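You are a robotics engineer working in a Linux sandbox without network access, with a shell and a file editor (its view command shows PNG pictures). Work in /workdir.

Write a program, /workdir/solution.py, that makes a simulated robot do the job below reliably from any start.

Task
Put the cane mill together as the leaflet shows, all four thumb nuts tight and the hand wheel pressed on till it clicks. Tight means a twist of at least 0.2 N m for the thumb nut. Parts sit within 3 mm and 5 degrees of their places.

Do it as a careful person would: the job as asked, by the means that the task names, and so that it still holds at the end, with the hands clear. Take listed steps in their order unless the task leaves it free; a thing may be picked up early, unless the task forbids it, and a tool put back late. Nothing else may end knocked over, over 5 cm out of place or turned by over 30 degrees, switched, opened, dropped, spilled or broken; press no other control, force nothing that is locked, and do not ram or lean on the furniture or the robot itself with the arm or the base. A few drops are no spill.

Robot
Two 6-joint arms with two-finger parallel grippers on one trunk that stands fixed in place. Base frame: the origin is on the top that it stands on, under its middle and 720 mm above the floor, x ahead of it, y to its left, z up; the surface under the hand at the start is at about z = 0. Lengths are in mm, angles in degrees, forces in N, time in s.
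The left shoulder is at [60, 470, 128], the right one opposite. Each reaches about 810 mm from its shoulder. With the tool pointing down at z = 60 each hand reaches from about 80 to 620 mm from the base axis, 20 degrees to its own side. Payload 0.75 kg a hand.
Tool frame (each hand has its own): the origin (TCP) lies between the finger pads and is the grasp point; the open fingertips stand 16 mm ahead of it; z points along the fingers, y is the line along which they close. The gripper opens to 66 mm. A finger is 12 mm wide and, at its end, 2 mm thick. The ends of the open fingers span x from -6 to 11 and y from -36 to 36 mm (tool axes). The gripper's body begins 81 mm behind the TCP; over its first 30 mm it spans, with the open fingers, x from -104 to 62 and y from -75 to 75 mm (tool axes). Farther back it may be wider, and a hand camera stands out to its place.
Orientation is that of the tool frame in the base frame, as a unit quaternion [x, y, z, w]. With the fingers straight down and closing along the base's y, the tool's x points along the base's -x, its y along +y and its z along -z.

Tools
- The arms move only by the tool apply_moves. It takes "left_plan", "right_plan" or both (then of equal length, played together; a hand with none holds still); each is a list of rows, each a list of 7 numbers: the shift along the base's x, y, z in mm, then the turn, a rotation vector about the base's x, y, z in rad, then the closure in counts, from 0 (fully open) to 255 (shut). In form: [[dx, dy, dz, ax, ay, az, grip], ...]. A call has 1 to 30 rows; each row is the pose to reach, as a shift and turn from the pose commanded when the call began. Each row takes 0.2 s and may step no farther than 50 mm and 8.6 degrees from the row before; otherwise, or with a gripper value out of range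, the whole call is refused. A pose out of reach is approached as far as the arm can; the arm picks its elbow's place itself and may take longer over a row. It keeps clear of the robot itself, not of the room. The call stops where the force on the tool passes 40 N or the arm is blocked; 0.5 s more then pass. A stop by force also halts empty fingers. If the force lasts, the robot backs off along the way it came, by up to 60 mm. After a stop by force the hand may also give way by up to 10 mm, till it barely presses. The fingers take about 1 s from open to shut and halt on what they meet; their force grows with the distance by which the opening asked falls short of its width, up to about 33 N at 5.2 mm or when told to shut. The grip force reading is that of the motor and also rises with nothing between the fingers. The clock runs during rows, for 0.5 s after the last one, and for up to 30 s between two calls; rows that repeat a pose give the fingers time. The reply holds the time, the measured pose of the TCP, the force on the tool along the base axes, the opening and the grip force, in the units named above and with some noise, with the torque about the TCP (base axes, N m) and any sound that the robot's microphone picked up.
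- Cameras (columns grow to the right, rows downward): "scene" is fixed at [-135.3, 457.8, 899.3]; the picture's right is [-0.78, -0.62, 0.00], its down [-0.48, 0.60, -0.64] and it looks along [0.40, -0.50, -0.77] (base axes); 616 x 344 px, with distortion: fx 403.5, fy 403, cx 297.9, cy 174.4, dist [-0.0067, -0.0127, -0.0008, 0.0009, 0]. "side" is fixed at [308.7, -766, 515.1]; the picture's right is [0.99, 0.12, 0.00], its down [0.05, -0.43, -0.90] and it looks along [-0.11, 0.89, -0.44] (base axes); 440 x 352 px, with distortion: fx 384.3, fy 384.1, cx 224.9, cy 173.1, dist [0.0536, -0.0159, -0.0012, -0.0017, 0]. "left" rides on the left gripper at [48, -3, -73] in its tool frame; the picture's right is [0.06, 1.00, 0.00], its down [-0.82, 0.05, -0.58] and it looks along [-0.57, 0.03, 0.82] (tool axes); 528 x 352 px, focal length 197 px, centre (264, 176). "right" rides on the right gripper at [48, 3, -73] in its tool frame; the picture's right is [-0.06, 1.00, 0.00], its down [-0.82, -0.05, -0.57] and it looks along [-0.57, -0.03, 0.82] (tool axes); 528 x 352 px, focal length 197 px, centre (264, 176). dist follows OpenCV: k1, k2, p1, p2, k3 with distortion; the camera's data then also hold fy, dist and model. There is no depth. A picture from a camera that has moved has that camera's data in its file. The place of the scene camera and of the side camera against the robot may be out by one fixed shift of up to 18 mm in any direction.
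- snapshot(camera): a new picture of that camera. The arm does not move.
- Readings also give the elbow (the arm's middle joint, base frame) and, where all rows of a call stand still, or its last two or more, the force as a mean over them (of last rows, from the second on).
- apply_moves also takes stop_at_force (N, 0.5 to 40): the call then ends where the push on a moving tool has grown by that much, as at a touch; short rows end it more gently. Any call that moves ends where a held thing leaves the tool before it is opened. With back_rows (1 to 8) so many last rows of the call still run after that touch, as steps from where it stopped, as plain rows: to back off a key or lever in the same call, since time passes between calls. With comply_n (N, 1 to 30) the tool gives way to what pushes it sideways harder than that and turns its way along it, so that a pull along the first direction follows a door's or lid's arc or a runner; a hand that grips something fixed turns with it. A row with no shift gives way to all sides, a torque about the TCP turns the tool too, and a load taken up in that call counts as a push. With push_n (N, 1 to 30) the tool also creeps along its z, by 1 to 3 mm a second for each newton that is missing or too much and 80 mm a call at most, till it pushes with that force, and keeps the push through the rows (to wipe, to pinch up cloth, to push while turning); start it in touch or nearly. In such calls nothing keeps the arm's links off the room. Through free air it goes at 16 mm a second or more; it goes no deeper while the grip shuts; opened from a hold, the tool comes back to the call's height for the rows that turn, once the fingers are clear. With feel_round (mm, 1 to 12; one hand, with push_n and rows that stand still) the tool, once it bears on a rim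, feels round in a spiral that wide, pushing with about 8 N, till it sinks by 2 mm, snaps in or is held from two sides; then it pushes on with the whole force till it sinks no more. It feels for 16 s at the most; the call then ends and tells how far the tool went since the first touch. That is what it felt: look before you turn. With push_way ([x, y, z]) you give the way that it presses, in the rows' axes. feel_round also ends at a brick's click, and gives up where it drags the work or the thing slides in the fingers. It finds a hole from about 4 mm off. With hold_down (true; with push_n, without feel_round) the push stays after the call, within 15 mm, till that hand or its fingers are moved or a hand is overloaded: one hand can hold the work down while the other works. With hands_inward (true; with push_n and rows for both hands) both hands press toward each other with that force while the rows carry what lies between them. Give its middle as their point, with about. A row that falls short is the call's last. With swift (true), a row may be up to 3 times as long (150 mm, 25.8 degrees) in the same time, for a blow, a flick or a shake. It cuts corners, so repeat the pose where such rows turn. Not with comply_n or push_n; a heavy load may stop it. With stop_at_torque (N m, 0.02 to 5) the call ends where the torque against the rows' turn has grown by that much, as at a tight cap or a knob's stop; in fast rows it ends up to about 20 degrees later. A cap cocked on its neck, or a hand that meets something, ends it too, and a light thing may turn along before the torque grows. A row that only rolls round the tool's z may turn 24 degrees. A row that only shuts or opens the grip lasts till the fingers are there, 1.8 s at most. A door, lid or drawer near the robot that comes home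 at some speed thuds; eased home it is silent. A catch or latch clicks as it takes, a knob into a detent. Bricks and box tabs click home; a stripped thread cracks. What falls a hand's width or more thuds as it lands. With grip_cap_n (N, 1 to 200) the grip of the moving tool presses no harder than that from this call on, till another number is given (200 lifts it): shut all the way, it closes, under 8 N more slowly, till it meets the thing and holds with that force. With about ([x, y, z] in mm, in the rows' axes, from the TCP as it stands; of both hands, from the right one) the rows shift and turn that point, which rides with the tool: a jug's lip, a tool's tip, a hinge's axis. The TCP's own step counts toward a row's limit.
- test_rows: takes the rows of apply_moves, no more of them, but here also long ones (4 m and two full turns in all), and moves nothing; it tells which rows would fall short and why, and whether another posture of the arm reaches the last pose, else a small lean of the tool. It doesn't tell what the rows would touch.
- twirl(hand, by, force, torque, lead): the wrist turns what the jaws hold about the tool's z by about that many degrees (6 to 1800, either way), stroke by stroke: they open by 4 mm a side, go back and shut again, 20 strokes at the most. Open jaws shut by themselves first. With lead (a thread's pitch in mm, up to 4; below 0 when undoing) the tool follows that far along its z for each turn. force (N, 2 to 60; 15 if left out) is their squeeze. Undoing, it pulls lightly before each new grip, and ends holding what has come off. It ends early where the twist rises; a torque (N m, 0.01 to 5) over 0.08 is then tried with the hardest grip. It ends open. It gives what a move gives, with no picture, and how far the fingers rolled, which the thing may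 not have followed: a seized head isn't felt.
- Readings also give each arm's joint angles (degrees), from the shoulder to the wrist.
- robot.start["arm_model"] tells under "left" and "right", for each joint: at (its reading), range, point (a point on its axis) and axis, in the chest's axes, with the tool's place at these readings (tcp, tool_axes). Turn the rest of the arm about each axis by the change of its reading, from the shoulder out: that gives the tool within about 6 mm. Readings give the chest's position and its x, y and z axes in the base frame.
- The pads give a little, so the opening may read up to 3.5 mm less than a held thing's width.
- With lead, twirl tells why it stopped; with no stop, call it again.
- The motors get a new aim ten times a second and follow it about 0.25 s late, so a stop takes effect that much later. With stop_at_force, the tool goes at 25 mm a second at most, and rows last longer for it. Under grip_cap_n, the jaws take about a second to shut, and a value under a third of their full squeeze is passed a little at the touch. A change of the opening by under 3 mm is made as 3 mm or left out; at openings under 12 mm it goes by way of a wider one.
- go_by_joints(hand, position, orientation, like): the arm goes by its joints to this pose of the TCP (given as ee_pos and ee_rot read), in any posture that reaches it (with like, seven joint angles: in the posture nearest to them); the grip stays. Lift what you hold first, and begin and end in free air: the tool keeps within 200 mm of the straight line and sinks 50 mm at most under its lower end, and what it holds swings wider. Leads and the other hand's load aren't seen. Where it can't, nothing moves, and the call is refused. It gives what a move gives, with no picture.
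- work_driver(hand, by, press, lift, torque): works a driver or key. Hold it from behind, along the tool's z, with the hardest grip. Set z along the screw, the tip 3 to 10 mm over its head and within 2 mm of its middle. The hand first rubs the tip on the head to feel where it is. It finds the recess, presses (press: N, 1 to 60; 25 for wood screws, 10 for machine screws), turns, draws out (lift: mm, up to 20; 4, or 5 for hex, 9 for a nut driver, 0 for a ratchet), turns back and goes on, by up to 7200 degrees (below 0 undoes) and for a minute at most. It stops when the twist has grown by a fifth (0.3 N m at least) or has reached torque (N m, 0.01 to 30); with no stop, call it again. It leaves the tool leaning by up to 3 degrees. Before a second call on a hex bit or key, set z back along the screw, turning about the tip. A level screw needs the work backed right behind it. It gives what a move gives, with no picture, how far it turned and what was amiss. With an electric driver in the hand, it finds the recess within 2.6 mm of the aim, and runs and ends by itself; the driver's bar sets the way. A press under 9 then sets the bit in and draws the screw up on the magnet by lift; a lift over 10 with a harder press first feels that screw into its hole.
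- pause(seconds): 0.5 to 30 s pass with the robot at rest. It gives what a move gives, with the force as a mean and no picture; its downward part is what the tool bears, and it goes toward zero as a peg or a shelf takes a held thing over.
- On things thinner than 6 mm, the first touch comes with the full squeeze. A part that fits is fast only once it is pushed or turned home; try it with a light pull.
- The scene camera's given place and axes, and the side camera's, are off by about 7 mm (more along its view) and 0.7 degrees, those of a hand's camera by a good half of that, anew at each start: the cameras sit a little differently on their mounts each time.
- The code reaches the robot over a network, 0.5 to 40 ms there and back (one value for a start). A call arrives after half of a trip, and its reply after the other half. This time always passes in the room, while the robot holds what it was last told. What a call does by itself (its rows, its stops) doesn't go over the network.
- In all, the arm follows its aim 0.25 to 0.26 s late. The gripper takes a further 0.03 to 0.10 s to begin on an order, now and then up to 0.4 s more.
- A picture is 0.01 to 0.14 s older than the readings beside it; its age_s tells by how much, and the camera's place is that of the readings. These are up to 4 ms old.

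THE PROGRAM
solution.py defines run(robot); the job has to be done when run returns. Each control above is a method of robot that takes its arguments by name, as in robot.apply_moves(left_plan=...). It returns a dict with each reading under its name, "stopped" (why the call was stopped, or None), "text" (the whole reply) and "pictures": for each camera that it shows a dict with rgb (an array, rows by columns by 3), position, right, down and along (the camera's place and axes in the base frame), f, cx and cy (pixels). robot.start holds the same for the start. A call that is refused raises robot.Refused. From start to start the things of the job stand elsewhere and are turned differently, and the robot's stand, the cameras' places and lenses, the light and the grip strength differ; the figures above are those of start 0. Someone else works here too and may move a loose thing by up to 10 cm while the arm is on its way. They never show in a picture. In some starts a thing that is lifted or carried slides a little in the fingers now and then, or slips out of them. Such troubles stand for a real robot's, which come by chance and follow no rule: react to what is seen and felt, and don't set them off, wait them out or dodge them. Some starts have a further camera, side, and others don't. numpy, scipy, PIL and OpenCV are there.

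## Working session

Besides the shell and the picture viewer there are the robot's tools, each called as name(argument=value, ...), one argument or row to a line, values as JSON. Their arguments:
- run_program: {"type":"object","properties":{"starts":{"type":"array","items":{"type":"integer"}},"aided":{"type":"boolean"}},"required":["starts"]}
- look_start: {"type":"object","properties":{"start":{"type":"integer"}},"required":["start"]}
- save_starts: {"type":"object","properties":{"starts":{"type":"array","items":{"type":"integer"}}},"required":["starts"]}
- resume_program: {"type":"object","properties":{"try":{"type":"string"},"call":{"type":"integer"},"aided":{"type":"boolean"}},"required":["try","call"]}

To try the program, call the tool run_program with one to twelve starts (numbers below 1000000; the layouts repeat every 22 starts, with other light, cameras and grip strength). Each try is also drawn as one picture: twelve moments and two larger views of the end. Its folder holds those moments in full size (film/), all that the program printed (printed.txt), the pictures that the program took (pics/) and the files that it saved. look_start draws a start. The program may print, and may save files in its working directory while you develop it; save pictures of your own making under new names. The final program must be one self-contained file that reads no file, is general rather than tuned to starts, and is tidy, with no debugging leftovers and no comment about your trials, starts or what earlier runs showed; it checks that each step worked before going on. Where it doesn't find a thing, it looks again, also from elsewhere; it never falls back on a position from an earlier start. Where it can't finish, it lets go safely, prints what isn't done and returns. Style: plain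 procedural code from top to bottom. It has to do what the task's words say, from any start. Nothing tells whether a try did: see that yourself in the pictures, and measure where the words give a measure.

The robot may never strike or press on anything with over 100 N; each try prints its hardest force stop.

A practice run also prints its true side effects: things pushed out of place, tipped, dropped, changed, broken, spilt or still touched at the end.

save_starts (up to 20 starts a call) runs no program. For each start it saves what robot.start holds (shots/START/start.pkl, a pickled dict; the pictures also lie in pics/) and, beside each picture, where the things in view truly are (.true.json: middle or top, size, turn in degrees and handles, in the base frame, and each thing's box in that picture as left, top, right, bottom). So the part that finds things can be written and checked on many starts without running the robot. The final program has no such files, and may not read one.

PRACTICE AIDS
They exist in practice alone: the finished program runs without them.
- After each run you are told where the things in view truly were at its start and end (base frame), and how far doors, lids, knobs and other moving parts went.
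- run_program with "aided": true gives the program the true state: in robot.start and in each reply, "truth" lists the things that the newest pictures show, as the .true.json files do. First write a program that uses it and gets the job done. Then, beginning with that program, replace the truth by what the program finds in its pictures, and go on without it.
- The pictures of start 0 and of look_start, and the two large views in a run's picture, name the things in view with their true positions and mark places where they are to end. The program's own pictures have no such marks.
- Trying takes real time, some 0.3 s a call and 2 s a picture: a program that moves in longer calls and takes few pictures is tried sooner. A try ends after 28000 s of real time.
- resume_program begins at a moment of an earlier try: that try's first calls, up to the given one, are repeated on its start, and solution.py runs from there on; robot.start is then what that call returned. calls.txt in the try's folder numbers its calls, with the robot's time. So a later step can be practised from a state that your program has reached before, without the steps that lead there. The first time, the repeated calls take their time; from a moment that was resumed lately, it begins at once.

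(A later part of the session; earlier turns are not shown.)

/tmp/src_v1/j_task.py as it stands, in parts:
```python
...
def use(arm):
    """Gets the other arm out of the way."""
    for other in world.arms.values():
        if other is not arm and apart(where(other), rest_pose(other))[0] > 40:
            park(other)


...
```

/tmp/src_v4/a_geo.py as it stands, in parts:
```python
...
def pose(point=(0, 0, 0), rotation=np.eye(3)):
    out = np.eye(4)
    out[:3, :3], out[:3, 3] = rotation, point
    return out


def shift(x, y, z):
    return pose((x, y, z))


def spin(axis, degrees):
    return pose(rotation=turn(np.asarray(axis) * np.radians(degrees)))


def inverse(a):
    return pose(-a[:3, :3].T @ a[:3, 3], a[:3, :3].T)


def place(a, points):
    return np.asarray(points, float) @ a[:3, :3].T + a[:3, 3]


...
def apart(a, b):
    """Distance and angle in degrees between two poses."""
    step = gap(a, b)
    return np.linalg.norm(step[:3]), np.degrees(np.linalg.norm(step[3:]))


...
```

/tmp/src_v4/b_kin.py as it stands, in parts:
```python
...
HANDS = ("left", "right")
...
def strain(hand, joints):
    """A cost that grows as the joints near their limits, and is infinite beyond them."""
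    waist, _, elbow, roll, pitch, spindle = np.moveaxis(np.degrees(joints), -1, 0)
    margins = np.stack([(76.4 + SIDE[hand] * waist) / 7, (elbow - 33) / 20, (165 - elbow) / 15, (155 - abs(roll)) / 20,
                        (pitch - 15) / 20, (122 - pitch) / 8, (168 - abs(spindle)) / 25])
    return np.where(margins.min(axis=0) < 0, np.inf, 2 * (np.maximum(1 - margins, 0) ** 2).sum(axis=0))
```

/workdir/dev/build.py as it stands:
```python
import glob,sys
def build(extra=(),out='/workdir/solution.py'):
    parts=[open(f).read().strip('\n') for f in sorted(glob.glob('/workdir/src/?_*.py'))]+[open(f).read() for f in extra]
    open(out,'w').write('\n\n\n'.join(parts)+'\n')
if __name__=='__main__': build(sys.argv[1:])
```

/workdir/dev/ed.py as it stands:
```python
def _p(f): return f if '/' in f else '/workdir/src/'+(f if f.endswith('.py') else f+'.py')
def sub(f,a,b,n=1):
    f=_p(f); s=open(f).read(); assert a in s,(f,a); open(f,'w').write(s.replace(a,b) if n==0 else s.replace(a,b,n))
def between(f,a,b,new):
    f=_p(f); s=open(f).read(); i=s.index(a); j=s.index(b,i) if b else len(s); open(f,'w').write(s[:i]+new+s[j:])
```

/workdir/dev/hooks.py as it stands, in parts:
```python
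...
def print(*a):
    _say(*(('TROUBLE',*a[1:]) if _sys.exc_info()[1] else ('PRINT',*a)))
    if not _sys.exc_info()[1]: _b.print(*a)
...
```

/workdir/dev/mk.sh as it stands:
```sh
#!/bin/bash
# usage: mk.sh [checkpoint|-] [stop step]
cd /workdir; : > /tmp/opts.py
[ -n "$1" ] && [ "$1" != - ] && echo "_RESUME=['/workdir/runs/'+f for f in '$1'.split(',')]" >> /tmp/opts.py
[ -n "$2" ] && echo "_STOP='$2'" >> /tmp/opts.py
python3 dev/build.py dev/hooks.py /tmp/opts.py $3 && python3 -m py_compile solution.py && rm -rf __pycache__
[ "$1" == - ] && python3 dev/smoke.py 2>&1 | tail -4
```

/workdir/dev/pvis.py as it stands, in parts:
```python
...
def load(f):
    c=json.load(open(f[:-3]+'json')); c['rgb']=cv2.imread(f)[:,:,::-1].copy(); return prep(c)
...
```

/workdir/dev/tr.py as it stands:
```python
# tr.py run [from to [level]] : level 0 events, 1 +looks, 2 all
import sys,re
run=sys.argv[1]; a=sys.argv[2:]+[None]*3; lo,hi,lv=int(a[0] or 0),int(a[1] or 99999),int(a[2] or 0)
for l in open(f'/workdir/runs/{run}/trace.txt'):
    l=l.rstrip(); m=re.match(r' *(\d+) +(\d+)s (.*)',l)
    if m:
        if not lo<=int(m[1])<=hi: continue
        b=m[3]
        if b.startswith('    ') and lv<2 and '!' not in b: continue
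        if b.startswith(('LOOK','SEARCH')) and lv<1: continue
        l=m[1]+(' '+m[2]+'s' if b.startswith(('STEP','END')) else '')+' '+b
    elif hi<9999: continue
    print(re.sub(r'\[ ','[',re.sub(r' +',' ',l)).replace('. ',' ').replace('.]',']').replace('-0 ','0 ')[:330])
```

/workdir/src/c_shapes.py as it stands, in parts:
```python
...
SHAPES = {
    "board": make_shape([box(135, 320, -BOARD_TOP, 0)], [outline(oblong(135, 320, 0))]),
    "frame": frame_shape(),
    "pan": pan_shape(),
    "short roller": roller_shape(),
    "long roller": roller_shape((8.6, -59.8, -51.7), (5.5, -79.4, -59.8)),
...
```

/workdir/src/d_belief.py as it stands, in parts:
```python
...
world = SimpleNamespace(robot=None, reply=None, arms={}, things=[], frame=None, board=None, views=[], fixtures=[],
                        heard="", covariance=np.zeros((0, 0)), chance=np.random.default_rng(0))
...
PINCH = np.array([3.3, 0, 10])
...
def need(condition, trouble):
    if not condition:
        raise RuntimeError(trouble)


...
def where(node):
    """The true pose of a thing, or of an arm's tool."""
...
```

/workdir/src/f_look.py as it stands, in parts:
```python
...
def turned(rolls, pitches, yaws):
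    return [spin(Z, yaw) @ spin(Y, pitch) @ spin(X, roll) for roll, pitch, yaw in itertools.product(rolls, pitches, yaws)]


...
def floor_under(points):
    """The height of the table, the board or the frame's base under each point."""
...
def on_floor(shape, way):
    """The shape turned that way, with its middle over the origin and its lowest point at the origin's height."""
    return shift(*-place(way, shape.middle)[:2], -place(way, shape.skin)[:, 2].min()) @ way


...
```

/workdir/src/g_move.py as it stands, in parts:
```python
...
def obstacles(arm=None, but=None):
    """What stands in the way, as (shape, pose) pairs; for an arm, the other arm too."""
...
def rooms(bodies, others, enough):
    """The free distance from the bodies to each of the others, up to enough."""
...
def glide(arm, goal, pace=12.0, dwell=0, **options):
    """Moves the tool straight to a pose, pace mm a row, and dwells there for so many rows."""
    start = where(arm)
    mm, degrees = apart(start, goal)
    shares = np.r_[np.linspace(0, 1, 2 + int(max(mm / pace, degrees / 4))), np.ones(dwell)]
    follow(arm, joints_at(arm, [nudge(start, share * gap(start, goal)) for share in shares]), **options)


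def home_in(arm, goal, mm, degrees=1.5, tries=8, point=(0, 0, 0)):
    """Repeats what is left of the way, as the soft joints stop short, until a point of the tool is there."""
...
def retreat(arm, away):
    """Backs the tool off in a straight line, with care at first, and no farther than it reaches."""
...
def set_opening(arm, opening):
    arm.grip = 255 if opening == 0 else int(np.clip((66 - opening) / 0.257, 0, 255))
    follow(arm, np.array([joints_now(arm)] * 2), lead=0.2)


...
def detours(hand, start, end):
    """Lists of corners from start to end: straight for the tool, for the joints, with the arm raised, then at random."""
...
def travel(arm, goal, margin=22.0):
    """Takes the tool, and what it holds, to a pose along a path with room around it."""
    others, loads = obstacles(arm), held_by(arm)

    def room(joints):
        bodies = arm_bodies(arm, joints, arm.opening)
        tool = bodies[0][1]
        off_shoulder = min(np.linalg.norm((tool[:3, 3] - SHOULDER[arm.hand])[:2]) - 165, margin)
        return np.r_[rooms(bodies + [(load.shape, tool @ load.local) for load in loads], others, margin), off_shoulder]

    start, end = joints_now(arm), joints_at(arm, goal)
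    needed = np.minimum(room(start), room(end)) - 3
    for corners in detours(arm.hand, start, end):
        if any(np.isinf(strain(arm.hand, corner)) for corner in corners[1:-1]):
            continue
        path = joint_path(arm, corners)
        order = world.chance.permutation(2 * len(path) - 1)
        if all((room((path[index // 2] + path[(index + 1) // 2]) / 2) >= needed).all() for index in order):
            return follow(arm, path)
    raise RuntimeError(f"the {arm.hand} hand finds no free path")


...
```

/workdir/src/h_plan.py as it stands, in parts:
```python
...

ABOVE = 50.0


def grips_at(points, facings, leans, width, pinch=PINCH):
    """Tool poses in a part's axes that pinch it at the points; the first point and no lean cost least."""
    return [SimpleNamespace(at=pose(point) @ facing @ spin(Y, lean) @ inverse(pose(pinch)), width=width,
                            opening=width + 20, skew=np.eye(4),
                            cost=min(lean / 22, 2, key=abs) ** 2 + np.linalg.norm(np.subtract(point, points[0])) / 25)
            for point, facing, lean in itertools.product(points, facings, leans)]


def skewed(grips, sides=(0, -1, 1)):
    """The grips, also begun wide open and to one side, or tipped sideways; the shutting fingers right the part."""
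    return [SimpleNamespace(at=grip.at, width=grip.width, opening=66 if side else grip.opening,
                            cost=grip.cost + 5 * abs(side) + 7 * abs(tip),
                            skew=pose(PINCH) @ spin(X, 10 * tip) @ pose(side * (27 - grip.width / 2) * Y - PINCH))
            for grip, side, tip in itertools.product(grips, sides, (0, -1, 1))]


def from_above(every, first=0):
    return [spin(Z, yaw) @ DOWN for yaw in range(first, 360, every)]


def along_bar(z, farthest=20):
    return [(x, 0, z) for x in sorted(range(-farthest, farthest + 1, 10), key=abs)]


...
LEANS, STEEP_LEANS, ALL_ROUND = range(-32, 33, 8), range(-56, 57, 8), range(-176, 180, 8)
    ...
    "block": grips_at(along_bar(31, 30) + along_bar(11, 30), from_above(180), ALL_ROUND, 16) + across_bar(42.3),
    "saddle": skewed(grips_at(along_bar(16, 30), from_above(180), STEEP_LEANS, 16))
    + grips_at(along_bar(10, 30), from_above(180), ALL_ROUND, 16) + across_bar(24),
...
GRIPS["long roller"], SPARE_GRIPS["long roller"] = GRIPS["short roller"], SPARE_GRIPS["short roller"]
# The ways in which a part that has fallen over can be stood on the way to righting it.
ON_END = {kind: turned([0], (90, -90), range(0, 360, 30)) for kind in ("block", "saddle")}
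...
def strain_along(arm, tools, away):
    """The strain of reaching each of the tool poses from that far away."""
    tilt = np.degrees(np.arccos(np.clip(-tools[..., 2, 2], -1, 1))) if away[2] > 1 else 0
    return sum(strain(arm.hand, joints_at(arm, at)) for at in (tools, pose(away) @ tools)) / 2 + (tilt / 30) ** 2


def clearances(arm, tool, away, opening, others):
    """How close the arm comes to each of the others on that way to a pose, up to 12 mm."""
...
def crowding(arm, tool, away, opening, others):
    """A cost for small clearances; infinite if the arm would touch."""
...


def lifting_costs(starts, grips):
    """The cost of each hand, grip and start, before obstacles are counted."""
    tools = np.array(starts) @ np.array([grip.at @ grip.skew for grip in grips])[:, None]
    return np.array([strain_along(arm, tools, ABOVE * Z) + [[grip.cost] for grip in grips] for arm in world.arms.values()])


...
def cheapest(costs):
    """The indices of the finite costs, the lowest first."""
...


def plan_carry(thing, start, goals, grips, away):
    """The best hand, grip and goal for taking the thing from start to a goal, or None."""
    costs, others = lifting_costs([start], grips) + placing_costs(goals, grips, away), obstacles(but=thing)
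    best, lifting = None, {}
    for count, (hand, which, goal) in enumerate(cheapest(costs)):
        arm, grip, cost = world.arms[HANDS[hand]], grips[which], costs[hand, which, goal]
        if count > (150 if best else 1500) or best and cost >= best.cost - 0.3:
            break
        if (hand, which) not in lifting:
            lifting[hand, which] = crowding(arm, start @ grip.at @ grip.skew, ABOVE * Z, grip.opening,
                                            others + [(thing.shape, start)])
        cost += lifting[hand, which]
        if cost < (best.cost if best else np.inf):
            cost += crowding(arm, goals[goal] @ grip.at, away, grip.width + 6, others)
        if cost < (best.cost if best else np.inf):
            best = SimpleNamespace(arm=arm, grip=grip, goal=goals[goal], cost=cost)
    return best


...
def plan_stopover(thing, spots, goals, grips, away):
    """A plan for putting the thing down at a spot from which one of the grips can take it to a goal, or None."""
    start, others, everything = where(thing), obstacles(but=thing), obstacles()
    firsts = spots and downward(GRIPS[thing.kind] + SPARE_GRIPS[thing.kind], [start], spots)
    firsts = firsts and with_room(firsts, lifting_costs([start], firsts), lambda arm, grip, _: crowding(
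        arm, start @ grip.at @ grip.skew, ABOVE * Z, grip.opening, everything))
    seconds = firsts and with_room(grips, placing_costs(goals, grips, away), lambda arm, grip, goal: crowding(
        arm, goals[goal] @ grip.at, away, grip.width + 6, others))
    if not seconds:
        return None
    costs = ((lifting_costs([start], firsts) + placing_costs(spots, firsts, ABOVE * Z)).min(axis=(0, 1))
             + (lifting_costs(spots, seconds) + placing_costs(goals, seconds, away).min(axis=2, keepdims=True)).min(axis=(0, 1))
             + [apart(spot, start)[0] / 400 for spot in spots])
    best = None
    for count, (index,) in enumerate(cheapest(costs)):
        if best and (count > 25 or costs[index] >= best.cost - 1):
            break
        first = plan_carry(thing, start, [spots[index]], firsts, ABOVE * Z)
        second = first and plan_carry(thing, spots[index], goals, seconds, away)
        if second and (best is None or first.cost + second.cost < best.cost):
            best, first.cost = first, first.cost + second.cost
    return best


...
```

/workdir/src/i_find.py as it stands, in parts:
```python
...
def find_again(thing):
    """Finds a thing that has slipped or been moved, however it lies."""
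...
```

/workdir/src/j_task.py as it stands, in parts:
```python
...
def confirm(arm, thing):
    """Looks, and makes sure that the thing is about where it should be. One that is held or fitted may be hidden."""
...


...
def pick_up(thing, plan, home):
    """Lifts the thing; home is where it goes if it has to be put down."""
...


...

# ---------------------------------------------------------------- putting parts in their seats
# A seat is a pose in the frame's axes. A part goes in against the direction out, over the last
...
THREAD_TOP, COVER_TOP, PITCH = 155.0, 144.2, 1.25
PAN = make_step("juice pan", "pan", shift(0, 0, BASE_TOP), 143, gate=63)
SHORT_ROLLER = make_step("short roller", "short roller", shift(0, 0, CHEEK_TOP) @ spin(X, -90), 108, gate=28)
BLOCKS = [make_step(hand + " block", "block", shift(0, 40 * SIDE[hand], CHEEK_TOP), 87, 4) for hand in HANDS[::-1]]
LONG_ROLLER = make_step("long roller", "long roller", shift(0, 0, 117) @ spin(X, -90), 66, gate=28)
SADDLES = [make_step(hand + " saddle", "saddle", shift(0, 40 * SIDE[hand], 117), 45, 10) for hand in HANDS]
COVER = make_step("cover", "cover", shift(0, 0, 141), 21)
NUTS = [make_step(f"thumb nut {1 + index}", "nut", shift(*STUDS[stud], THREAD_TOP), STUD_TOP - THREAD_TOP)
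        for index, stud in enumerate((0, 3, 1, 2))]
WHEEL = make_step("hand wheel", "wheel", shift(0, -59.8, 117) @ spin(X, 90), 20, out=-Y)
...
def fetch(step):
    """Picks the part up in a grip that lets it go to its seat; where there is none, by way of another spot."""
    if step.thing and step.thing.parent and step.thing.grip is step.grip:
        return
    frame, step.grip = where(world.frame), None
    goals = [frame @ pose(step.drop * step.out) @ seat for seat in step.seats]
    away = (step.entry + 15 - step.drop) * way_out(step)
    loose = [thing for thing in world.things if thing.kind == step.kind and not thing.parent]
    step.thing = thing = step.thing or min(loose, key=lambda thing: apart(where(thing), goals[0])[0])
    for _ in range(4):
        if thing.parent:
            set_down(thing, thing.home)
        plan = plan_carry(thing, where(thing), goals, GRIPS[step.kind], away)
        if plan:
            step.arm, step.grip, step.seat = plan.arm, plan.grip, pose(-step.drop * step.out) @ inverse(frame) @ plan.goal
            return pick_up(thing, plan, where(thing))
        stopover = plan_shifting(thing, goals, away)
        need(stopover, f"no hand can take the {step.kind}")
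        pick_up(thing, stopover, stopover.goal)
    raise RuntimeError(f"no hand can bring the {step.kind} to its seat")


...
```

```bash
cd /workdir; cat /tmp/a2.txt; cat src/f_look.py; cat dev/drop.py
```

```text
-20 ---  ---  -g- 
0 ---  ---  --- 
20 ---  --h  -gh 
40 ok   ok   ok  
# ---------------------------------------------------------------- looking and searching

def turned(rolls, pitches, yaws):
    return [spin(Z, yaw) @ spin(Y, pitch) @ spin(X, roll) for roll, pitch, yaw in itertools.product(rolls, pitches, yaws)]


ROUND, TIPS = ("short roller", "long roller", "nut", "wheel"), (0, -20, 20)
# The ways in which each kind of thing is laid out, and those in which it may lie after a fall.
LAID = {kind: turned([0], [0], range(-90, 90, 6)) for kind in COLOURS}
LAID["nut"], LAID["wheel"] = [np.eye(4)], turned([0], [0], range(0, 360, 12))
LAID["short roller"] = LAID["long roller"] = turned([-90], [0], range(0, 360, 6))
FALLEN = {kind: turned(TIPS, TIPS, range(-90, 90, 10)) for kind in ("frame", "pan", "cover")}
FALLEN["wheel"] = turned(TIPS, TIPS, range(0, 360, 12))
FALLEN["nut"] = turned((0, 180), [0], [0]) + turned((45, 90), [0], range(0, 360, 15))
FALLEN["short roller"] = FALLEN["long roller"] = turned((-105, -90, -75), [0], range(0, 360, 6))
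FALLEN["block"] = turned(range(-60, 91, 30), TIPS, range(0, 180, 10)) + turned([0], [90], range(0, 180, 15))
FALLEN["saddle"] = turned(range(0, 360, 30), TIPS, range(0, 180, 10)) + turned([0], [90], range(0, 360, 15))


def blinds_for(node, arm):
    """All that may hide the node from the arm's camera, as (shape, pose) pairs."""
    others = [other for other in world.arms.values() if other is not arm]
    return ([(thing.shape, where(thing)) for thing in known_things() if thing is not node and thing is not world.board]
            + [(gripper_shape(round(other.opening)), where(other)) for other in others])


def colour_share(view, kind, at, blinds):
    """How much of what shows of a thing at that pose has the thing's colour."""
    points = place(at, SHAPES[kind].core)
    points = points[in_sight(view, points, blinds)]
    if kind not in COLOURS or len(points) < 5:
        return 1.0
    return view.colours[COLOURS[kind]][pixel_of(view, project(view, points))].mean(dtype="f4")


def match_known(view, arm, node, shape, blinds):
    effect = sway_seen(arm, node)
    return match_shape(view, shape, where(node), effect @ world.covariance @ effect.T + spread(0.3, 0.1), blinds)


def sight(view, arm, thing):
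    """The match of a thing in the view; its seen is None where too little shows to tell."""
    blinds = blinds_for(thing, arm)
    match = match_known(view, arm, thing, thing.shape, blinds)
    match.seen = None
    if match.count >= min(18 if thing.parent is arm else 40, 0.35 * len(thing.shape.edges)):
        coloured = thing.parent is arm or thing is world.frame or colour_share(view, thing.kind, match.at, blinds) > 0.25
        match.seen = bool(match.quality > (0.64 if not coloured else 0.36 if "roller" in thing.kind else 0.48))
    return match


def sight_shifted(view, arm, thing):
    """As sight, for a thing that may have slid a little; what is known of it is loosened only if that helps."""
    match, before = sight(view, arm, thing), (thing.local, world.covariance.copy())
    if match.seen is not None and match.quality < 0.62:
        if thing.parent is arm:
            square_in_grip(thing, 6.0, 12.0)
        else:
            loosen(thing, resting_doubt(thing.kind, 7, 5))
        wider = sight(view, arm, thing)
        if wider.seen and wider.quality > match.quality + 0.07:
            return wider
        thing.local, world.covariance = before
    return match


def look(arm, *watched):
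    """Takes a picture and brings the places of all things in it up to date.

    The frame, what is held and the watched things are also sought round their places.
    Afterwards each thing's seen is True, False if it isn't where it should be, or None if it can't be told.
    """
    view = make_view(arm, world.robot.snapshot(camera=arm.hand)["pictures"][arm.hand])
    if arm.opening > 60:
        match = match_known(view, arm, arm, finger_outline(arm.opening), [])
        if match.quality > 0.55:
            fuse(arm, arm, match)
    view.at = where(arm) @ arm.mount
    fingers = finger_solids(arm.opening, -1) + finger_solids(arm.opening, 1)
    view.fingers = silhouette(view, [points for _, points in fingers], where(arm))
    for thing in world.things:
        thing.seen = None
    for thing in known_things():
        if thing.kind not in ("frame", "board") and apart(view.at, where(thing))[0] > 380:
            continue
        if thing.parent is arm:
            square_in_grip(thing, 2.0, 3.0)
        may_slide = thing.parent is arm or any(thing is other for other in (world.frame, *watched))
        match = thing.match = (sight_shifted if may_slide else sight)(view, arm, thing)
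        thing.seen = match.seen
        if thing.seen:
            match.weight *= 0.08 if "roller" in thing.kind else 1.0
            fuse(arm, thing, match)
            view.at = where(arm) @ arm.mount
    world.views = world.views[-13:] + [view]
    return view


def floor_under(points):
    """The height of the table, the board or the frame's base under each point."""
    heights, tops = np.full(len(points), 0.0 if world.board else BOARD_TOP), {"board": 0, "frame": BASE_TOP}
    for thing in [thing for thing in known_things() if thing.kind in tops]:
        within = (abs(place(inverse(where(thing)), points)[:, :2]) < thing.shape.high[:2]).all(axis=1)
        heights = np.maximum(heights, within * (BOARD_TOP + tops[thing.kind]))
    return heights


def hover(shape, at):
    """How far a shape at that pose is clear of the floor under its middle."""
    return place(at, shape.skin)[:, 2].min() - floor_under(place(at, [shape.middle]))[0]


def on_floor(shape, way):
    """The shape turned that way, with its middle over the origin and its lowest point at the origin's height."""
    return shift(*-place(way, shape.middle)[:2], -place(way, shape.skin)[:, 2].min()) @ way


def painted(views, maps, points):
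    """The mean of the views' maps where they show the points; less where they only show them from afar."""
    total, weights = 0.0, 1 / 400 ** 2
    for view, values in zip(views, maps):
        pixels = project(view, points)
        index = pixel_of(view, pixels)
        weight = ((pixels > 0) & (pixels < view.size - 1)).all(axis=-1) & ~view.fingers[index]
        weight = weight / ((points - view.at[:3, 3]) ** 2).sum(axis=-1)
        total, weights = total + weight * values[index], weights + weight
    return total / weights


def best_views(views, shape, at, blinds):
    """The views that show a shape at that pose, the nearest and most complete first."""
    shown = [in_sight(view, place(at, shape.core), blinds).mean() for view in views]
    order = np.argsort([-share ** 2 / apart(view.at, at)[0] for share, view in zip(shown, views)])
    return [views[index] for index in order if shown[index] > 0.3]


def colour_patches(kind, views, maps, most):
    """Patches of floor, as arrays of spots, over which the views show the colour of this kind."""
    grid = np.stack(np.meshgrid(np.arange(-90, 420, 3.0), np.arange(-420, 420, 3.0), [0.0]), axis=-1)[:, :, 0]
    spots, radius = grid.reshape(-1, 3), SHAPES[kind].radius
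    spots[:, 2] = floor_under(spots)
    blobs = painted(views, [values ** 2 for values in maps], grid + (28 if kind == "block" else 12) * Z)
    for foot, size in ((SHOULDER["left"], 135), (SHOULDER["right"], 135), (np.zeros(3), 60)):
        blobs[np.linalg.norm((grid - foot)[..., :2], axis=-1) < size] = 0
    blobs = (cv2.GaussianBlur(blobs, (0, 0), min(radius / 9, 8)) - 0.7 * cv2.GaussianBlur(blobs, (0, 0), radius / 3)).ravel()
    least, patches = max(0.3, 1.8 * blobs.max()) / most, []
    while blobs.max() > least and len(patches) < most:
        distances = np.linalg.norm((spots - spots[blobs.argmax()])[:, :2], axis=1)
        patches.append(spots[distances < 0.45 * radius + 10])
        blobs[distances < 0.6 * radius + 10] = 0
    return patches


def likely_poses(kind, views, known, blinds, ways, lifts, most):
    """Poses at which a thing of this kind would cover its colour and lie on edges, the best first."""
    shape, colour = SHAPES[kind], COLOURS[kind]
    maps = [view.colours[colour].copy() for view in views]
    for (view, values), thing in itertools.product(zip(views, maps), known):
        if COLOURS.get(thing.kind) == colour or {COLOURS.get(thing.kind), colour} == {"steel", "nylon"}:
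            values[silhouette(view, thing.shape.pieces, where(thing))] = 0
    found = []
    for patch in colour_patches(kind, views, maps, most)[:5 if len(lifts) > 1 else most]:
        middle, spots = np.median(patch, axis=0), np.vstack([patch + lift * Z for lift in lifts])
        near = best_views(views, shape, pose(middle) @ on_floor(shape, ways[0]), blinds)[:2]
        for at in [on_floor(shape, way) for way in ways if near]:
            scores = np.zeros(len(spots))
            for view in near:
                points, normals = edges_in_sight(view, shape, pose(middle) @ at, [])
                some = slice(None, None, 1 + len(points) // 90)
                if len(points) >= 10:
                    pixels = project(view, spots[:, None] + place(at, points[some]))
                    scores += edge_score(view, pixels, normals[some]) / len(near)
            top = np.argsort(-scores)[:8]
            shares = painted(views, maps, spots[top, None] + place(at, shape.core)).mean(axis=1)
            found += [(scores[index] * min(share, 0.5), pose(spots[index]) @ at)
                      for index, share in zip(top, shares) if share > 0.2]
    chosen = []
    for _, at in sorted(found, key=lambda pair: -pair[0])[:300]:
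        if all(np.linalg.norm(place(at, shape.core) - place(other, shape.core), axis=1).mean() > 9 for other in chosen):
            chosen.append(at)
    return chosen[:most]


def search(kind, views, known, most=6, fallen=False, doubt=spread([3, 3, 2], [1, 1, 5])):
    """The best place for a thing of this kind that none of the known things takes, or None."""
    shape, blinds = SHAPES[kind], [(thing.shape, where(thing)) for thing in known if thing.kind != "board"]
    ways, lifts, best = (FALLEN if fallen else LAID)[kind], (0, 10, 20) if fallen else (0,), None
    for at in likely_poses(kind, views, known, blinds, ways, lifts, most):
        covariance, matches = doubt + fallen * spread([0, 0, 4], [9, 9, 0]), []
        for view in best_views(views, shape, at, blinds)[:3]:
            match = match_shape(view, shape, at, covariance + spread(1.0, 0.3), blinds)
            if match.count:
                matches.append(match)
                at, covariance = match.at, np.linalg.inv(np.linalg.inv(covariance) + 0.05 * match.weight)
        if matches and all(room_between((shape, shift(0, 0, 3) @ at), blind, 0.0) > -1.9 for blind in blinds):
            quality = np.average([match.quality for match in matches], weights=[match.count for match in matches])
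            quality -= fallen * 0.05 * max(-hover(shape, at) - 2, 0)
            if quality > (0.42 if "roller" in kind else 0.52) and (best is None or quality > best.quality):
                best = SimpleNamespace(at=at, quality=quality, match=matches[0])
    return best


def resting_doubt(kind, mm, degrees):
    return spread([mm, mm, 1.5], [1.5, 1.5, degrees]) if "roller" in kind else spread([mm, mm, 0.2], [0.1, 0.1, degrees])


def settled(kind, at):
    """The pose laid flat on the floor, on the side that is most nearly down. A roller stays as it is."""
    if "roller" in kind:
        return at
    up = at[2, :3] * [1, 1, 0] if kind in ROUND and abs(at[2, 2]) < 0.6 else at[2, :3] * (abs(at[2, :3]) > 0.57)
    at = nudge(at, np.r_[0, 0, 0, np.cross(at[:3, :3] @ unit(up), Z)])
    return shift(0, 0, -hover(SHAPES[kind], at)) @ at
_follow=follow; _rng=np.random.default_rng(); _travel=travel; _DROP=[None]
_TODROP=[_ALL[i] for i in _rng.choice(13,4,replace=False,p=np.array([1,1,1.5,1.5,1,1.5,1.5,1,1.5,1.5,1,1,1])/16)]
def travel(arm,goal,*a):
    s=next((s for s in _TODROP if s.thing and s.thing.parent is arm),None)
    if s: _TODROP[:]=[t for t in _TODROP if t is not s]; _DROP[0]=_rng.uniform(0.3,0.75)
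    return _travel(arm,goal,*a)
def follow(arm,path,*a,**k):
    if _DROP[0] and held_by(arm):
        n=max(2,int(len(path)*_DROP[0])); _DROP[0]=None; t=held_by(arm)[0]
        if n>27: _follow(arm,path[:n-20]); path=path[n-21:]; n=21
        aims=[chain(arm.hand,j)[0] for j in path[:n+2]]
        g=int(np.clip((66-arm.opening-8)/0.257,0,255))
        rows=[[*gap(aims[0],b),255 if i<n-2 else g] for i,b in enumerate(aims[1:])]
        _cur[0]=('apply_moves',{}); take_readings(world.robot.apply_moves(**{arm.hand+'_plan':rows})); _say('TROUBLE DROPPED',t.kind,where(t)[:3,3].round())
        attach(t,None,spread(10,10)); t.lost=True; arm.grip=g; aim_afresh(arm)
        raise RuntimeError('')
    return _follow(arm,path,*a,**k)
JOB[:]=[j for j in JOB if j[0] is not tighten]; _NJOB=len(JOB)
```

```bash
cd /workdir && cp -r src /tmp/src_v5 && cat >> src/h_plan.py <<'EOF'


def plan_shove(thing):
    """A plan for sliding the thing into the open with the tips of the shut fingers, or None."""
    start, others, everything = where(thing), obstacles(but=thing), obstacles()
    skin = place(start, thing.shape.skin)
    foot = skin[skin[:, 2] < skin[:, 2].min() + 16]
    middle = np.r_[place(start, thing.shape.middle)[:2], skin[:, 2].min() + 8]

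    def room(slide, enough):
        return rooms([(thing.shape, pose(slide + 4 * Z) @ start)], others, enough)

    ways = [way for way in (spin(Z, yaw)[:3, 0] for yaw in range(0, 360, 10))
            if np.ptp(floor_under(middle + np.outer([0, SHOVE + 15], way))) < 1
            and all((room(mm * way, 4) > room(0 * way, 4) - 1).all() for mm in np.linspace(0, SHOVE, 5))]
    for way in sorted(ways, key=lambda way: ((80 - room(SHOVE * way, 80)) ** 2).sum()):
        tools, stroke = pose(middle - (((middle - foot) @ way).max() + 12) * way) @ POKES, (SHOVE + 10) * way
        costs = np.array([strain_along(arm, tools, ABOVE * Z) + strain_along(arm, tools, stroke) for arm in world.arms.values()])
        for hand, which in itertools.islice(cheapest(costs), 400):
            arm, tool = world.arms[HANDS[hand]], tools[which]
            if crowding(arm, tool, ABOVE * Z, 0, everything) < 9 and crowding(arm, tool, stroke, 0, others) < 9:
                return SimpleNamespace(arm=arm, at=inverse(start) @ tool, way=way)
    return None
EOF
cd dev && python3 - <<'EOF'
from ed import *
sub('h_plan.py','ABOVE = 50.0\n','ABOVE, SHOVE = 50.0, 55.0\n')
sub('h_plan.py','''# The ways in which a part that has fallen over can be stood''','''# Tool poses with the tips of the shut fingers at the origin.
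POKES = np.array([facing @ spin(Y, lean) @ spin(X, tip) @ pose(-PINCH - 6 * Z)
                  for facing, lean, tip in itertools.product(from_above(30), range(-45, 46, 15), range(-45, 46, 15))])
# The ways in which a part that has fallen over can be stood''')
sub('j_task.py','''# ---------------------------------------------------------------- putting parts in their seats''','''def shove(thing):
    """Slides a thing that no hand can take into the open, and finds it there."""
    plan = plan_shove(thing)
    need(plan, f"no hand can take the {thing.kind}")
    arm = plan.arm
    use(arm)
    set_opening(arm, 66)
    travel(arm, shift(0, 0, ABOVE) @ where(thing) @ plan.at)
    confirm(arm, thing)
    set_opening(arm, 0)
    for height, mm in ((22, 3), (8, 2.5), (0, 2)):
        home_in(arm, shift(0, 0, height) @ where(thing) @ plan.at, mm, tries=4, point=PINCH)
    end = pose((SHOVE + 10) * plan.way) @ where(arm)
    thing.local, thing.lost = pose(SHOVE * plan.way) @ thing.local, True
    glide(arm, end, 6, stop_at_force=20)
    retreat(arm, ABOVE * Z - 10 * plan.way)
    find_again(thing)


# ---------------------------------------------------------------- putting parts in their seats''')
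sub('j_task.py','''        need(stopover, f"no hand can take the {step.kind}")
        pick_up(thing, stopover, stopover.goal)
''','''        if stopover:
            pick_up(thing, stopover, stopover.goal)
        else:
            shove(thing)
''')
EOF
cat > t29.py <<'EOF'
# plan_shove at tight spots
from lib import *
f,stepname=sys.argv[1:3]
vars(world).update(pickle.load(open(sorted(glob.glob(f'/workdir/runs/{f}/cp*.pkl'),key=lambda n:int(n.split('cp')[-1][:-4]))[0],'rb'))[0])
for t in world.things: t.shape=SHAPES[t.kind]
for step in (PAN,SHORT_ROLLER,*BLOCKS,LONG_ROLLER,*SADDLES,COVER,*NUTS,WHEEL):
    frame=where(world.frame)
    thing=step.thing=min((t for t in world.things if t.kind==step.kind and not t.parent),key=lambda t:apart(where(t),frame@step.seat)[0])
    if step.name==stepname: break
    thing.parent=world.frame; thing.local=step.seat if step.kind!='nut' else shift(*step.seat[:2,3],COVER_TOP)
for x,y,r,yaw in eval(sys.argv[3]):
    p=place(frame,[x,y,0]); p[2]=floor_under(p[None])[0]
    thing.local=pose(p,frame[:3,:3])@on_floor(thing.shape,turned([r],[0],[yaw])[0]); t0=time.time()
    p=plan_shove(thing)
    print(x,y,r,yaw,p and (p.arm.hand,p.way.round(2).tolist(),((where(thing)@p.at)[:3,2]*57).round().tolist()),f'{time.time()-t0:.0f}s',flush=True)
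EOF
(python3 t29.py 045_start49 "left saddle" "[(-27,-114,0,0),(20,-105,0,0),(20,-110,90,0),(-90,0,90,90),(0,-70,90,0),(60,0,0,90),(0,110,90,0),(100,0,90,90)]" > /tmp/a1.txt 2>&1 &); python3 t29.py 045_start49 "thumb nut 1" "[(-92,0,0,0),(-104,-20,0,0),(-89,20,180,0),(-60,0,0,0),(-60,40,0,0),(0,-75,0,0),(0,75,0,0),(60,20,0,0),(-170,-30,0,0)]"; sleep 10; cat /tmp/a1.txt
```

```text
-92 0 0 0 None 19s
-104 -20 0 0 ('left', [0.17, -0.98, 0.0], [-0.0, -29.0, -49.0]) 17s
-89 20 180 0 None 25s
-60 0 0 0 None 10s
-60 40 0 0 None 7s
0 -75 0 0 ('right', [0.98, -0.17, 0.0], [1.0, 31.0, -48.0]) 1s
0 75 0 0 ('left', [-0.98, 0.17, 0.0], [-0.0, -29.0, -49.0]) 1s
60 20 0 0 None 8s
-170 -30 0 0 None 4s
-27 -114 0 0 ('right', [0.98, -0.17, 0.0], [0.0, 15.0, -55.0]) 5s
20 -105 0 0 None 23s
20 -110 90 0 ('right', [0.98, -0.17, 0.0], [-0.0, 29.0, -49.0]) 13s
-90 0 90 90 None 6s
0 -70 90 0 ('right', [0.94, -0.34, 0.0], [1.0, 31.0, -48.0]) 1s
60 0 0 90 None 5s
0 110 90 0 ('left', [-0.98, 0.17, 0.0], [-3.0, -31.0, -48.0]) 16s
100 0 90 90 None 2s
```

```bash
cd /workdir/dev && cat > t30.py <<'EOF'
from lib import *
f,stepname=sys.argv[1:3]
vars(world).update(pickle.load(open(sorted(glob.glob(f'/workdir/runs/{f}/cp*.pkl'),key=lambda n:int(n.split('cp')[-1][:-4]))[0],'rb'))[0])
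for t in world.things: t.shape=SHAPES[t.kind]
for step in (PAN,SHORT_ROLLER,*BLOCKS,LONG_ROLLER,*SADDLES,COVER,*NUTS,WHEEL):
    frame=where(world.frame)
    thing=step.thing=min((t for t in world.things if t.kind==step.kind and not t.parent),key=lambda t:apart(where(t),frame@step.seat)[0])
    if step.name==stepname: break
    thing.parent=world.frame; thing.local=step.seat if step.kind!='nut' else shift(*step.seat[:2,3],COVER_TOP)
names=['table','trunk','leaflet','cr','cr']+[t.kind for t in world.things]
P=np.array([facing @ spin(Y, lean) @ spin(X, tip) @ pose(-PINCH - 6 * Z) for facing, lean, tip in itertools.product(from_above(15), range(-60, 61, 15), range(-60, 61, 15))])
for x,y,r,yaw in eval(sys.argv[3]):
    p=place(frame,[x,y,0]); p[2]=floor_under(p[None])[0]
    thing.local=pose(p,frame[:3,:3])@on_floor(thing.shape,turned([r],[0],[yaw])[0]); t0=time.time()
    start, others, everything = where(thing), obstacles(but=thing), obstacles()
    skin = place(start, thing.shape.skin); foot = skin[skin[:, 2] < skin[:, 2].min() + 16]
    middle = np.r_[place(start, thing.shape.middle)[:2], skin[:, 2].min() + 8]
    room=lambda slide, enough: rooms([(thing.shape, pose(slide + 4 * Z) @ start)], others, enough)
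    yaws=[w for w in range(0,360,10) for way in [spin(Z,w)[:3,0]] if np.ptp(floor_under(middle + np.outer([0, SHOVE + 15], way))) < 1 and all((room(mm * way, 4) > room(0 * way, 4) - 1).all() for mm in np.linspace(0, SHOVE, 5))]
    print(x,y,r,yaw,'yaws',yaws); res=[]
    for w in yaws:
        way=spin(Z,w)[:3,0]
        tools, stroke = pose(middle - (((middle - foot) @ way).max() + 12) * way) @ P, (SHOVE + 10) * way
        costs = np.array([strain_along(arm, tools, ABOVE * Z) + strain_along(arm, tools, stroke) for arm in world.arms.values()])
        for n,(hand, which) in enumerate(cheapest(costs)):
            arm, tool = world.arms[HANDS[hand]], tools[which]
            a=clearances(arm,tool,ABOVE*Z,0,everything)
            if a.min()<0: continue
            b=clearances(arm,tool,stroke,0,others); res.append((round(min(a.min(),b.min()),1),w,n,hand,round(costs[hand,which],1),(tool[:3,2]*57).round().tolist(),names[a.argmin()],round(((12-a)**2).sum()/30,1),round(((12-b)**2).sum()/30,1)))
    for r_ in sorted(res,reverse=True)[:3]: print('   ',*r_,flush=True)
EOF
(timeout 500 python3 t30.py 045_start49 "left saddle" "[(20,-105,0,0),(-90,0,90,90),(100,0,90,90)]" > /tmp/a1.txt 2>&1 &); timeout 500 python3 t30.py 045_start49 "thumb nut 1" "[(-92,0,0,0),(-60,0,0,0),(60,20,0,0),(-170,-30,0,0)]"; sleep 5; cat /tmp/a1.txt
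```

```text
-92 0 0 0 yaws [100, 110, 120, 130, 140, 150, 160, 170, 180, 250, 260, 270]
    -2.0 270 984 0 6.8 [3.0, -45.0, -35.0] frame 7.8 30.2
    -2.0 270 817 0 4.8 [-4.0, -41.0, -39.0] frame 13.3 31.0
    -2.0 270 808 0 4.7 [-0.0, -21.0, -53.0] cover 14.8 31.4
-60 0 0 0 yaws [0, 10, 90, 270, 350]
    -2.0 350 1040 0 7.2 [9.0, -30.0, -48.0] nut 7.1 40.6
    -2.0 350 983 1 5.7 [-1.0, 51.0, -25.0] nut 25.0 28.9
    -2.0 350 982 1 5.7 [0.0, 49.0, -29.0] long roller 8.4 15.6
60 20 0 0 yaws [80, 90, 200, 210, 220, 270, 280]
    -2.0 280 1240 0 7.8 [15.0, -48.0, -28.0] frame 9.8 17.3
    -2.0 280 1152 0 6.0 [17.0, -46.0, -28.0] frame 8.2 22.0
    -2.0 280 1091 0 5.4 [10.0, -52.0, -20.0] frame 8.0 25.9
-170 -30 0 0 yaws [70, 80, 90, 270]
    1.3 270 197 0 3.0 [-23.0, -21.0, -48.0] board 2.2 6.2
    1.3 90 274 1 3.3 [-23.0, 21.0, -48.0] board 3.6 6.8
    1.1 80 549 1 4.6 [-18.0, 25.0, -48.0] board 3.2 12.8
20 -105 0 0 yaws [180, 190, 200, 210, 220, 230, 240, 250, 260, 270, 280, 290, 300, 310, 320, 330, 340, 350]
    0.2 180 722 1 4.0 [7.0, 37.0, -43.0] leaflet 12.5 8.0
-90 0 90 90 yaws [90, 100, 110, 250, 260, 270]
    0.3 90 923 1 5.6 [-3.0, 38.0, -43.0] frame 6.3 17.2
    -2.0 270 805 0 4.7 [-0.0, -21.0, -53.0] block 8.6 19.7
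    -2.0 270 717 0 4.4 [-1.0, -31.0, -48.0] frame 10.2 18.8
100 0 90 90 yaws [90, 270]
```

```bash
cd /workdir && cp src/h_plan.py /tmp/h_plan_shove.py && cp src/j_task.py /tmp/j_task_shove.py && cp /tmp/src_v5/* src/ && cd dev && cat > t28.py <<'EOF'
# map of where a saddle has a first grip, for variants of skewing
from lib import *
f,stepname=sys.argv[1:3]
def mk(z,tips,gp):
    base=grips_at(along_bar(z,30),from_above(180),range(-32,33,8),16)
    return [SimpleNamespace(at=g.at,width=g.width,opening=66 if s else g.width+2*gp+2,cost=g.cost+5*abs(s)+7*abs(t)/10,skew=pose(PINCH)@spin(X,t)@pose(s*(33-gp-g.width/2)*Y-PINCH)) for g in base for t in tips for s in (0,1,-1)]
def first(thing,gs):
    start,ob=where(thing),obstacles()
    c=lifting_costs([start],gs); best=(-9,)
    for n,(h,w,_) in enumerate(itertools.islice(cheapest(c[1:]),1500)):
        g=gs[w]; fr=clearances(world.arms['right'],start@g.at@g.skew,ABOVE*Z,g.opening,ob).min()
        if fr>best[0]: best=(round(fr,1),int(g.skew[1,3]),int(g.skew[1,2]*57))
    return best
vars(world).update(pickle.load(open(sorted(glob.glob(f'/workdir/runs/{f}/cp*.pkl'),key=lambda n:int(n.split('cp')[-1][:-4]))[0],'rb'))[0])
for t in world.things: t.shape=SHAPES[t.kind]
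for step in (PAN,SHORT_ROLLER,*BLOCKS,LONG_ROLLER,*SADDLES,COVER,*NUTS,WHEEL):
    frame=where(world.frame)
    thing=step.thing=min((t for t in world.things if t.kind==step.kind and not t.parent),key=lambda t:apart(where(t),frame@step.seat)[0])
    if step.name==stepname: break
    thing.parent=world.frame; thing.local=step.seat if step.kind!='nut' else shift(*step.seat[:2,3],COVER_TOP)
for a in eval(sys.argv[3]):
    gs=mk(*a); row=[]
    for x,y,yaw in ((-27,-114.5,-3.7),(-20,-111,0),(10,-113,3),(-20,-107,0)):
        thing.local=frame@shift(x,y,0)@spin(Z,yaw); row.append(first(thing,gs))
    print(a,*row,flush=True)
EOF
(timeout 550 python3 t28.py 045_start49 "left saddle" "[(16,(0,-10,10),6),(20,(0,-10,10),6),(20,(0,-10,10),4.5)]" > /tmp/a1.txt 2>&1 &) ; timeout 550 python3 t28.py 045_start49 "left saddle" "[(16,(-20,20),6),(20,(-20,20),6),(20,(-15,15),5)]" > /tmp/a2.txt 2>&1; sleep 25; cat /tmp/a1.txt /tmp/a2.txt | sed 's/np.float64//g'
```

```text
(16, (0, -10, 10), 6) ((1.9), 1, -9) ((-0.8), 1, -9) ((1.1), 20, -9) ((-1.1), -16, -9)
(20, (0, -10, 10), 6) ((3.4), 20, -9) ((2.0), 16, 9) ((1.8), 20, -9) ((-0.3), -16, -9)
(20, (0, -10, 10), 4.5) ((4.3), 21, -9) ((2.0), 18, 9) ((3.2), 21, -9) ((-0.2), -18, -9)
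(16, (-20, 20), 6) ((3.3), -14, -19) ((3.3), -14, -19) ((3.3), 14, 19) ((3.3), -14, -19)
(20, (-20, 20), 6) ((3.3), -14, -19) ((3.3), 14, 19) ((3.3), -14, -19) ((3.3), -14, -19)
(20, (-15, 15), 5) ((4.0), 2, -14) ((3.2), 16, 14) ((2.3), -16, -14) ((3.2), 16, 14)
```

```bash
cd /workdir/dev && python3 - <<'EOF'
from ed import *
sub('h_plan.py','''opening=66 if side else grip.opening,
                            cost=grip.cost + 5 * abs(side) + 7 * abs(tip),
                            skew=pose(PINCH) @ spin(X, 10 * tip) @ pose(side * (27 - grip.width / 2) * Y - PINCH))''','''opening=66 if side else grip.width + 15,
                            cost=grip.cost + 5 * abs(side) + 7 * abs(tip),
                            skew=pose(PINCH) @ spin(X, 12 * tip) @ pose(side * (28 - grip.width / 2) * Y - PINCH))''')
sub('h_plan.py','''skewed(grips_at(along_bar(16, 30), from_above(180), STEEP_LEANS, 16))''','''skewed(grips_at(along_bar(19, 30), from_above(180), STEEP_LEANS, 16))''')
sub('h_plan.py','''def lifting_costs(starts, grips):''','''def taking(arm, thing, start, grip, others):
    """As crowding, for coming down to the thing; it must also have room to follow the shutting fingers."""
    tool = start @ grip.at @ grip.skew
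    if abs(grip.skew[1, 3]) > 5 and rooms([(thing.shape, shift(0, 0, 8) @ tool @ inverse(grip.at))], others, 1).min() < 0:
        return np.inf
    return crowding(arm, tool, ABOVE * Z, grip.opening, others + [(thing.shape, start)])


def lifting_costs(starts, grips):''')
sub('h_plan.py','''crowding(arm, start @ grip.at @ grip.skew, ABOVE * Z, grip.opening,
                                            others + [(thing.shape, start)])''','''taking(arm, thing, start, grip, others)''')
sub('h_plan.py','''    start, others, everything = where(thing), obstacles(but=thing), obstacles()
    firsts = spots''','''    start, others = where(thing), obstacles(but=thing)
    firsts = spots''')
sub('h_plan.py','''lambda arm, grip, _: crowding(
        arm, start @ grip.at @ grip.skew, ABOVE * Z, grip.opening, everything))''','''
                                  lambda arm, grip, _: taking(arm, thing, start, grip, others))''')
sub('h_plan.py','lifting_costs([start], firsts), \n','lifting_costs([start], firsts),\n')
EOF
time python3 t26.py 045_start49 | head -3; cd .. ; sed -n 225,232p runs/045_start49/calls.txt | cut -c1-120; dev/mk.sh 045_start49/cp228.pkl "cover"
```

```text
045_start49 saddle (np.float64(27.572795964148266), array([ 220.33, -127.2 ,   11.88]))
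    0.8 ['frame'] [ 23.  -1. -52.]
    0.8 ['frame'] [ 16.  11. -54.]
225 342.0 s apply_moves
226 343.1 s apply_moves
227 344.2 s apply_moves
228 344.2 s snapshot
229 378.1 s apply_moves
230 378.8 s apply_moves
231 385.5 s apply_moves
232 387.8 s apply_moves
real	0m30.122s
user	0m29.111s
sys	0m0.317s
```

resume_program(
  try="045_start49",
  call=228,
)

```text
start 49: the program ran to its end; ended at 571 s after 124 calls; force stops 0; side effects: none; picture: runs/046_start49/film.png
truly, at the start (base frame, mm): cane mill frame middle [255.0, 32.0, 93.0], turned -89.0 degrees; short roller middle [98.0, 257.0, 35.0], turned 1.0 degrees; long roller middle [172.0, 256.0, 35.0], turned 1.0 degrees; juice pan middle [283.0, 192.0, 24.0], turned -89.0 degrees; nylon block middle [286.0, 322.0, 33.0], turned -89.0 degrees; brass saddle middle [287.0, -120.0, 24.0], turned -89.0 degrees; nylon block middle [287.0, 267.0, 33.0], turned -89.0 degrees; brass saddle middle [152.0, -121.0, 24.0], turned -89.0 degrees; mill cover middle [292.0, -223.0, 23.0], turned -89.0 degrees; thumb nut middle [112.0, 120.0, 20.0], turned -89.0 degrees; thumb nut middle [113.0, 60.0, 20.0], turned -89.0 degrees; thumb nut middle [114.0, 0.0, 20.0], turned -89.0 degrees; thumb nut middle [115.0, -60.0, 20.0], turned -89.0 degrees; hand wheel middle [149.0, -226.0, 41.0], turned -89.0 degrees; cane mill leaflet middle [500.0, 12.0, 333.0], turned -88.0 degrees; cane mill board middle [210.0, 31.0, 12.0], turned -89.0 degrees
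truly, at the end (base frame, mm): cane mill frame middle [255.0, 33.0, 93.0], turned -90.0 degrees; short roller middle [255.0, 38.0, 86.0], turned 0.0 degrees; long roller middle [254.0, 24.0, 128.0], turned 0.0 degrees; juice pan middle [254.0, 35.0, 44.0], turned -90.0 degrees; nylon block middle [254.0, 73.0, 108.0], turned 90.0 degrees; brass saddle middle [254.0, 73.0, 141.0], turned 90.0 degrees; nylon block middle [254.0, -7.0, 108.0], turned 90.0 degrees; brass saddle middle [254.0, -8.0, 141.0], turned 90.0 degrees; mill cover middle [292.0, -222.0, 23.0], turned -89.0 degrees; thumb nut middle [112.0, 120.0, 20.0], turned -89.0 degrees; thumb nut middle [113.0, 60.0, 20.0], turned -89.0 degrees; thumb nut middle [114.0, 0.0, 20.0], turned -89.0 degrees; thumb nut middle [115.0, -60.0, 20.0], turned -89.0 degrees; hand wheel middle [149.0, -226.0, 41.0], turned -89.0 degrees; cane mill board middle [210.0, 32.0, 12.0], turned -89.0 degrees; cane mill leaflet middle [500.0, 12.0, 333.0], turned -88.0 degrees
```

```bash
cd /workdir && python3 dev/tr.py 046_start49 0 2000 0 | cut -c1-200; dev/mk.sh -
```

```text
228 158s STEP fit left saddle
228 PLAN_SHIFTING 20.5s right cost 9.7 grip 0.1 skew 0,0 z[5.7 -5.5 -56.7] goal [260.2 -126.7 11.9]
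237 TROUBLE the saddle isn't seen where it should be
242 FOUND_ON_WAY_IN 0.0s False [20.3 -146.2 -0.4] t[-0.1 0.1] y-0.1
252 FIND_AGAIN 16.5s saddle [226.4 -80.4 12 ] [-27.1 -114.4 -0.2] t[0 -0] y-4.0
252 PLAN_SHIFTING 25.9s right cost 27.6 grip 9.4 skew 2,-12 z[-0.4 23.3 -52.3] goal [220.3 -127.2 11.9]
268 PICK_UP 18.4s None saddle right cost 27.6 grip 9.4 skew 2,-12 z[-0.4 23.3 -52.3] goal [220.3 -127.2 11.9] slip [1.3 0.5 0.6 -1.1 0.1 0.2]
281 LET_GO 3.0s saddle True [-32.6 -162.3 0.1] t[0 0] y-89.6 frame [252.6 34.3 12.2]
299 PICK_UP 15.2s None saddle left cost 8.5 grip 1.3 skew 0,0 z[-15.8 -0.1 -55.1] goal [252.3 74.2 139.2] slip [-0.6 0.1 -0.3 0 -0.5 -0.3]
300 l 30 [47.2 230.9 258.3] F [-2 4 -3] w 15.4 sa[4.4 -139.8 276.4] t[-7.8 13.2] y79.2 ! left hand out of reach, approached as far as the arm can: row 12 (row 12: the arm is stretched; short by 23.0 m
300 TROUBLE a pose is out of reach
320 LET_GO 3.1s saddle True [-0.1 40.5 118.1] t[-0.7 0.4] y0.0 frame [252 34 12]
320 295s STEP fit right saddle
333 PICK_UP 10.6s None saddle right cost 3.9 grip 0.8 skew 0,0 z[0.1 0 -57.3] goal [252.2 -5.9 139.1] slip [0.5 0.3 -2.7 0 1.9 0.6]
344 r 2 [-2 -2 -9.5] F [-2 -5 -4] w 15.4 stop_at=16 sa[0.1 -40.8 135.8] t[-0.3 -0.8] y0.0 ! row 2 (right hand): TOUCH
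352 LET_GO 3.5s saddle True [0.5 -40.3 120.1] t[-0.1 -0.5] y0.2 frame [252.4 34.6 12.1]
352 326s STEP fit cover
352 326s END
undefined: set()
smoke ok []
```

```bash
cd /workdir/dev && python3 - <<'EOF'
from ed import *
sub('g_move.py','''    for corners in detours(arm.hand, start, end):
        if any(np.isinf(strain(arm.hand, corner)) for corner in corners[1:-1]):
            continue
''','''    strained = min(strain(arm.hand, np.array([start, end])).max(), 4)
    for count, corners in enumerate(detours(arm.hand, start, end)):
        if any(strain(arm.hand, corner) > strained + 0.3 + count / 100 for corner in corners[1:-1]):
            continue
''')
EOF
cd .. && dev/mk.sh -
```

```text
undefined: set()
smoke ok []
```

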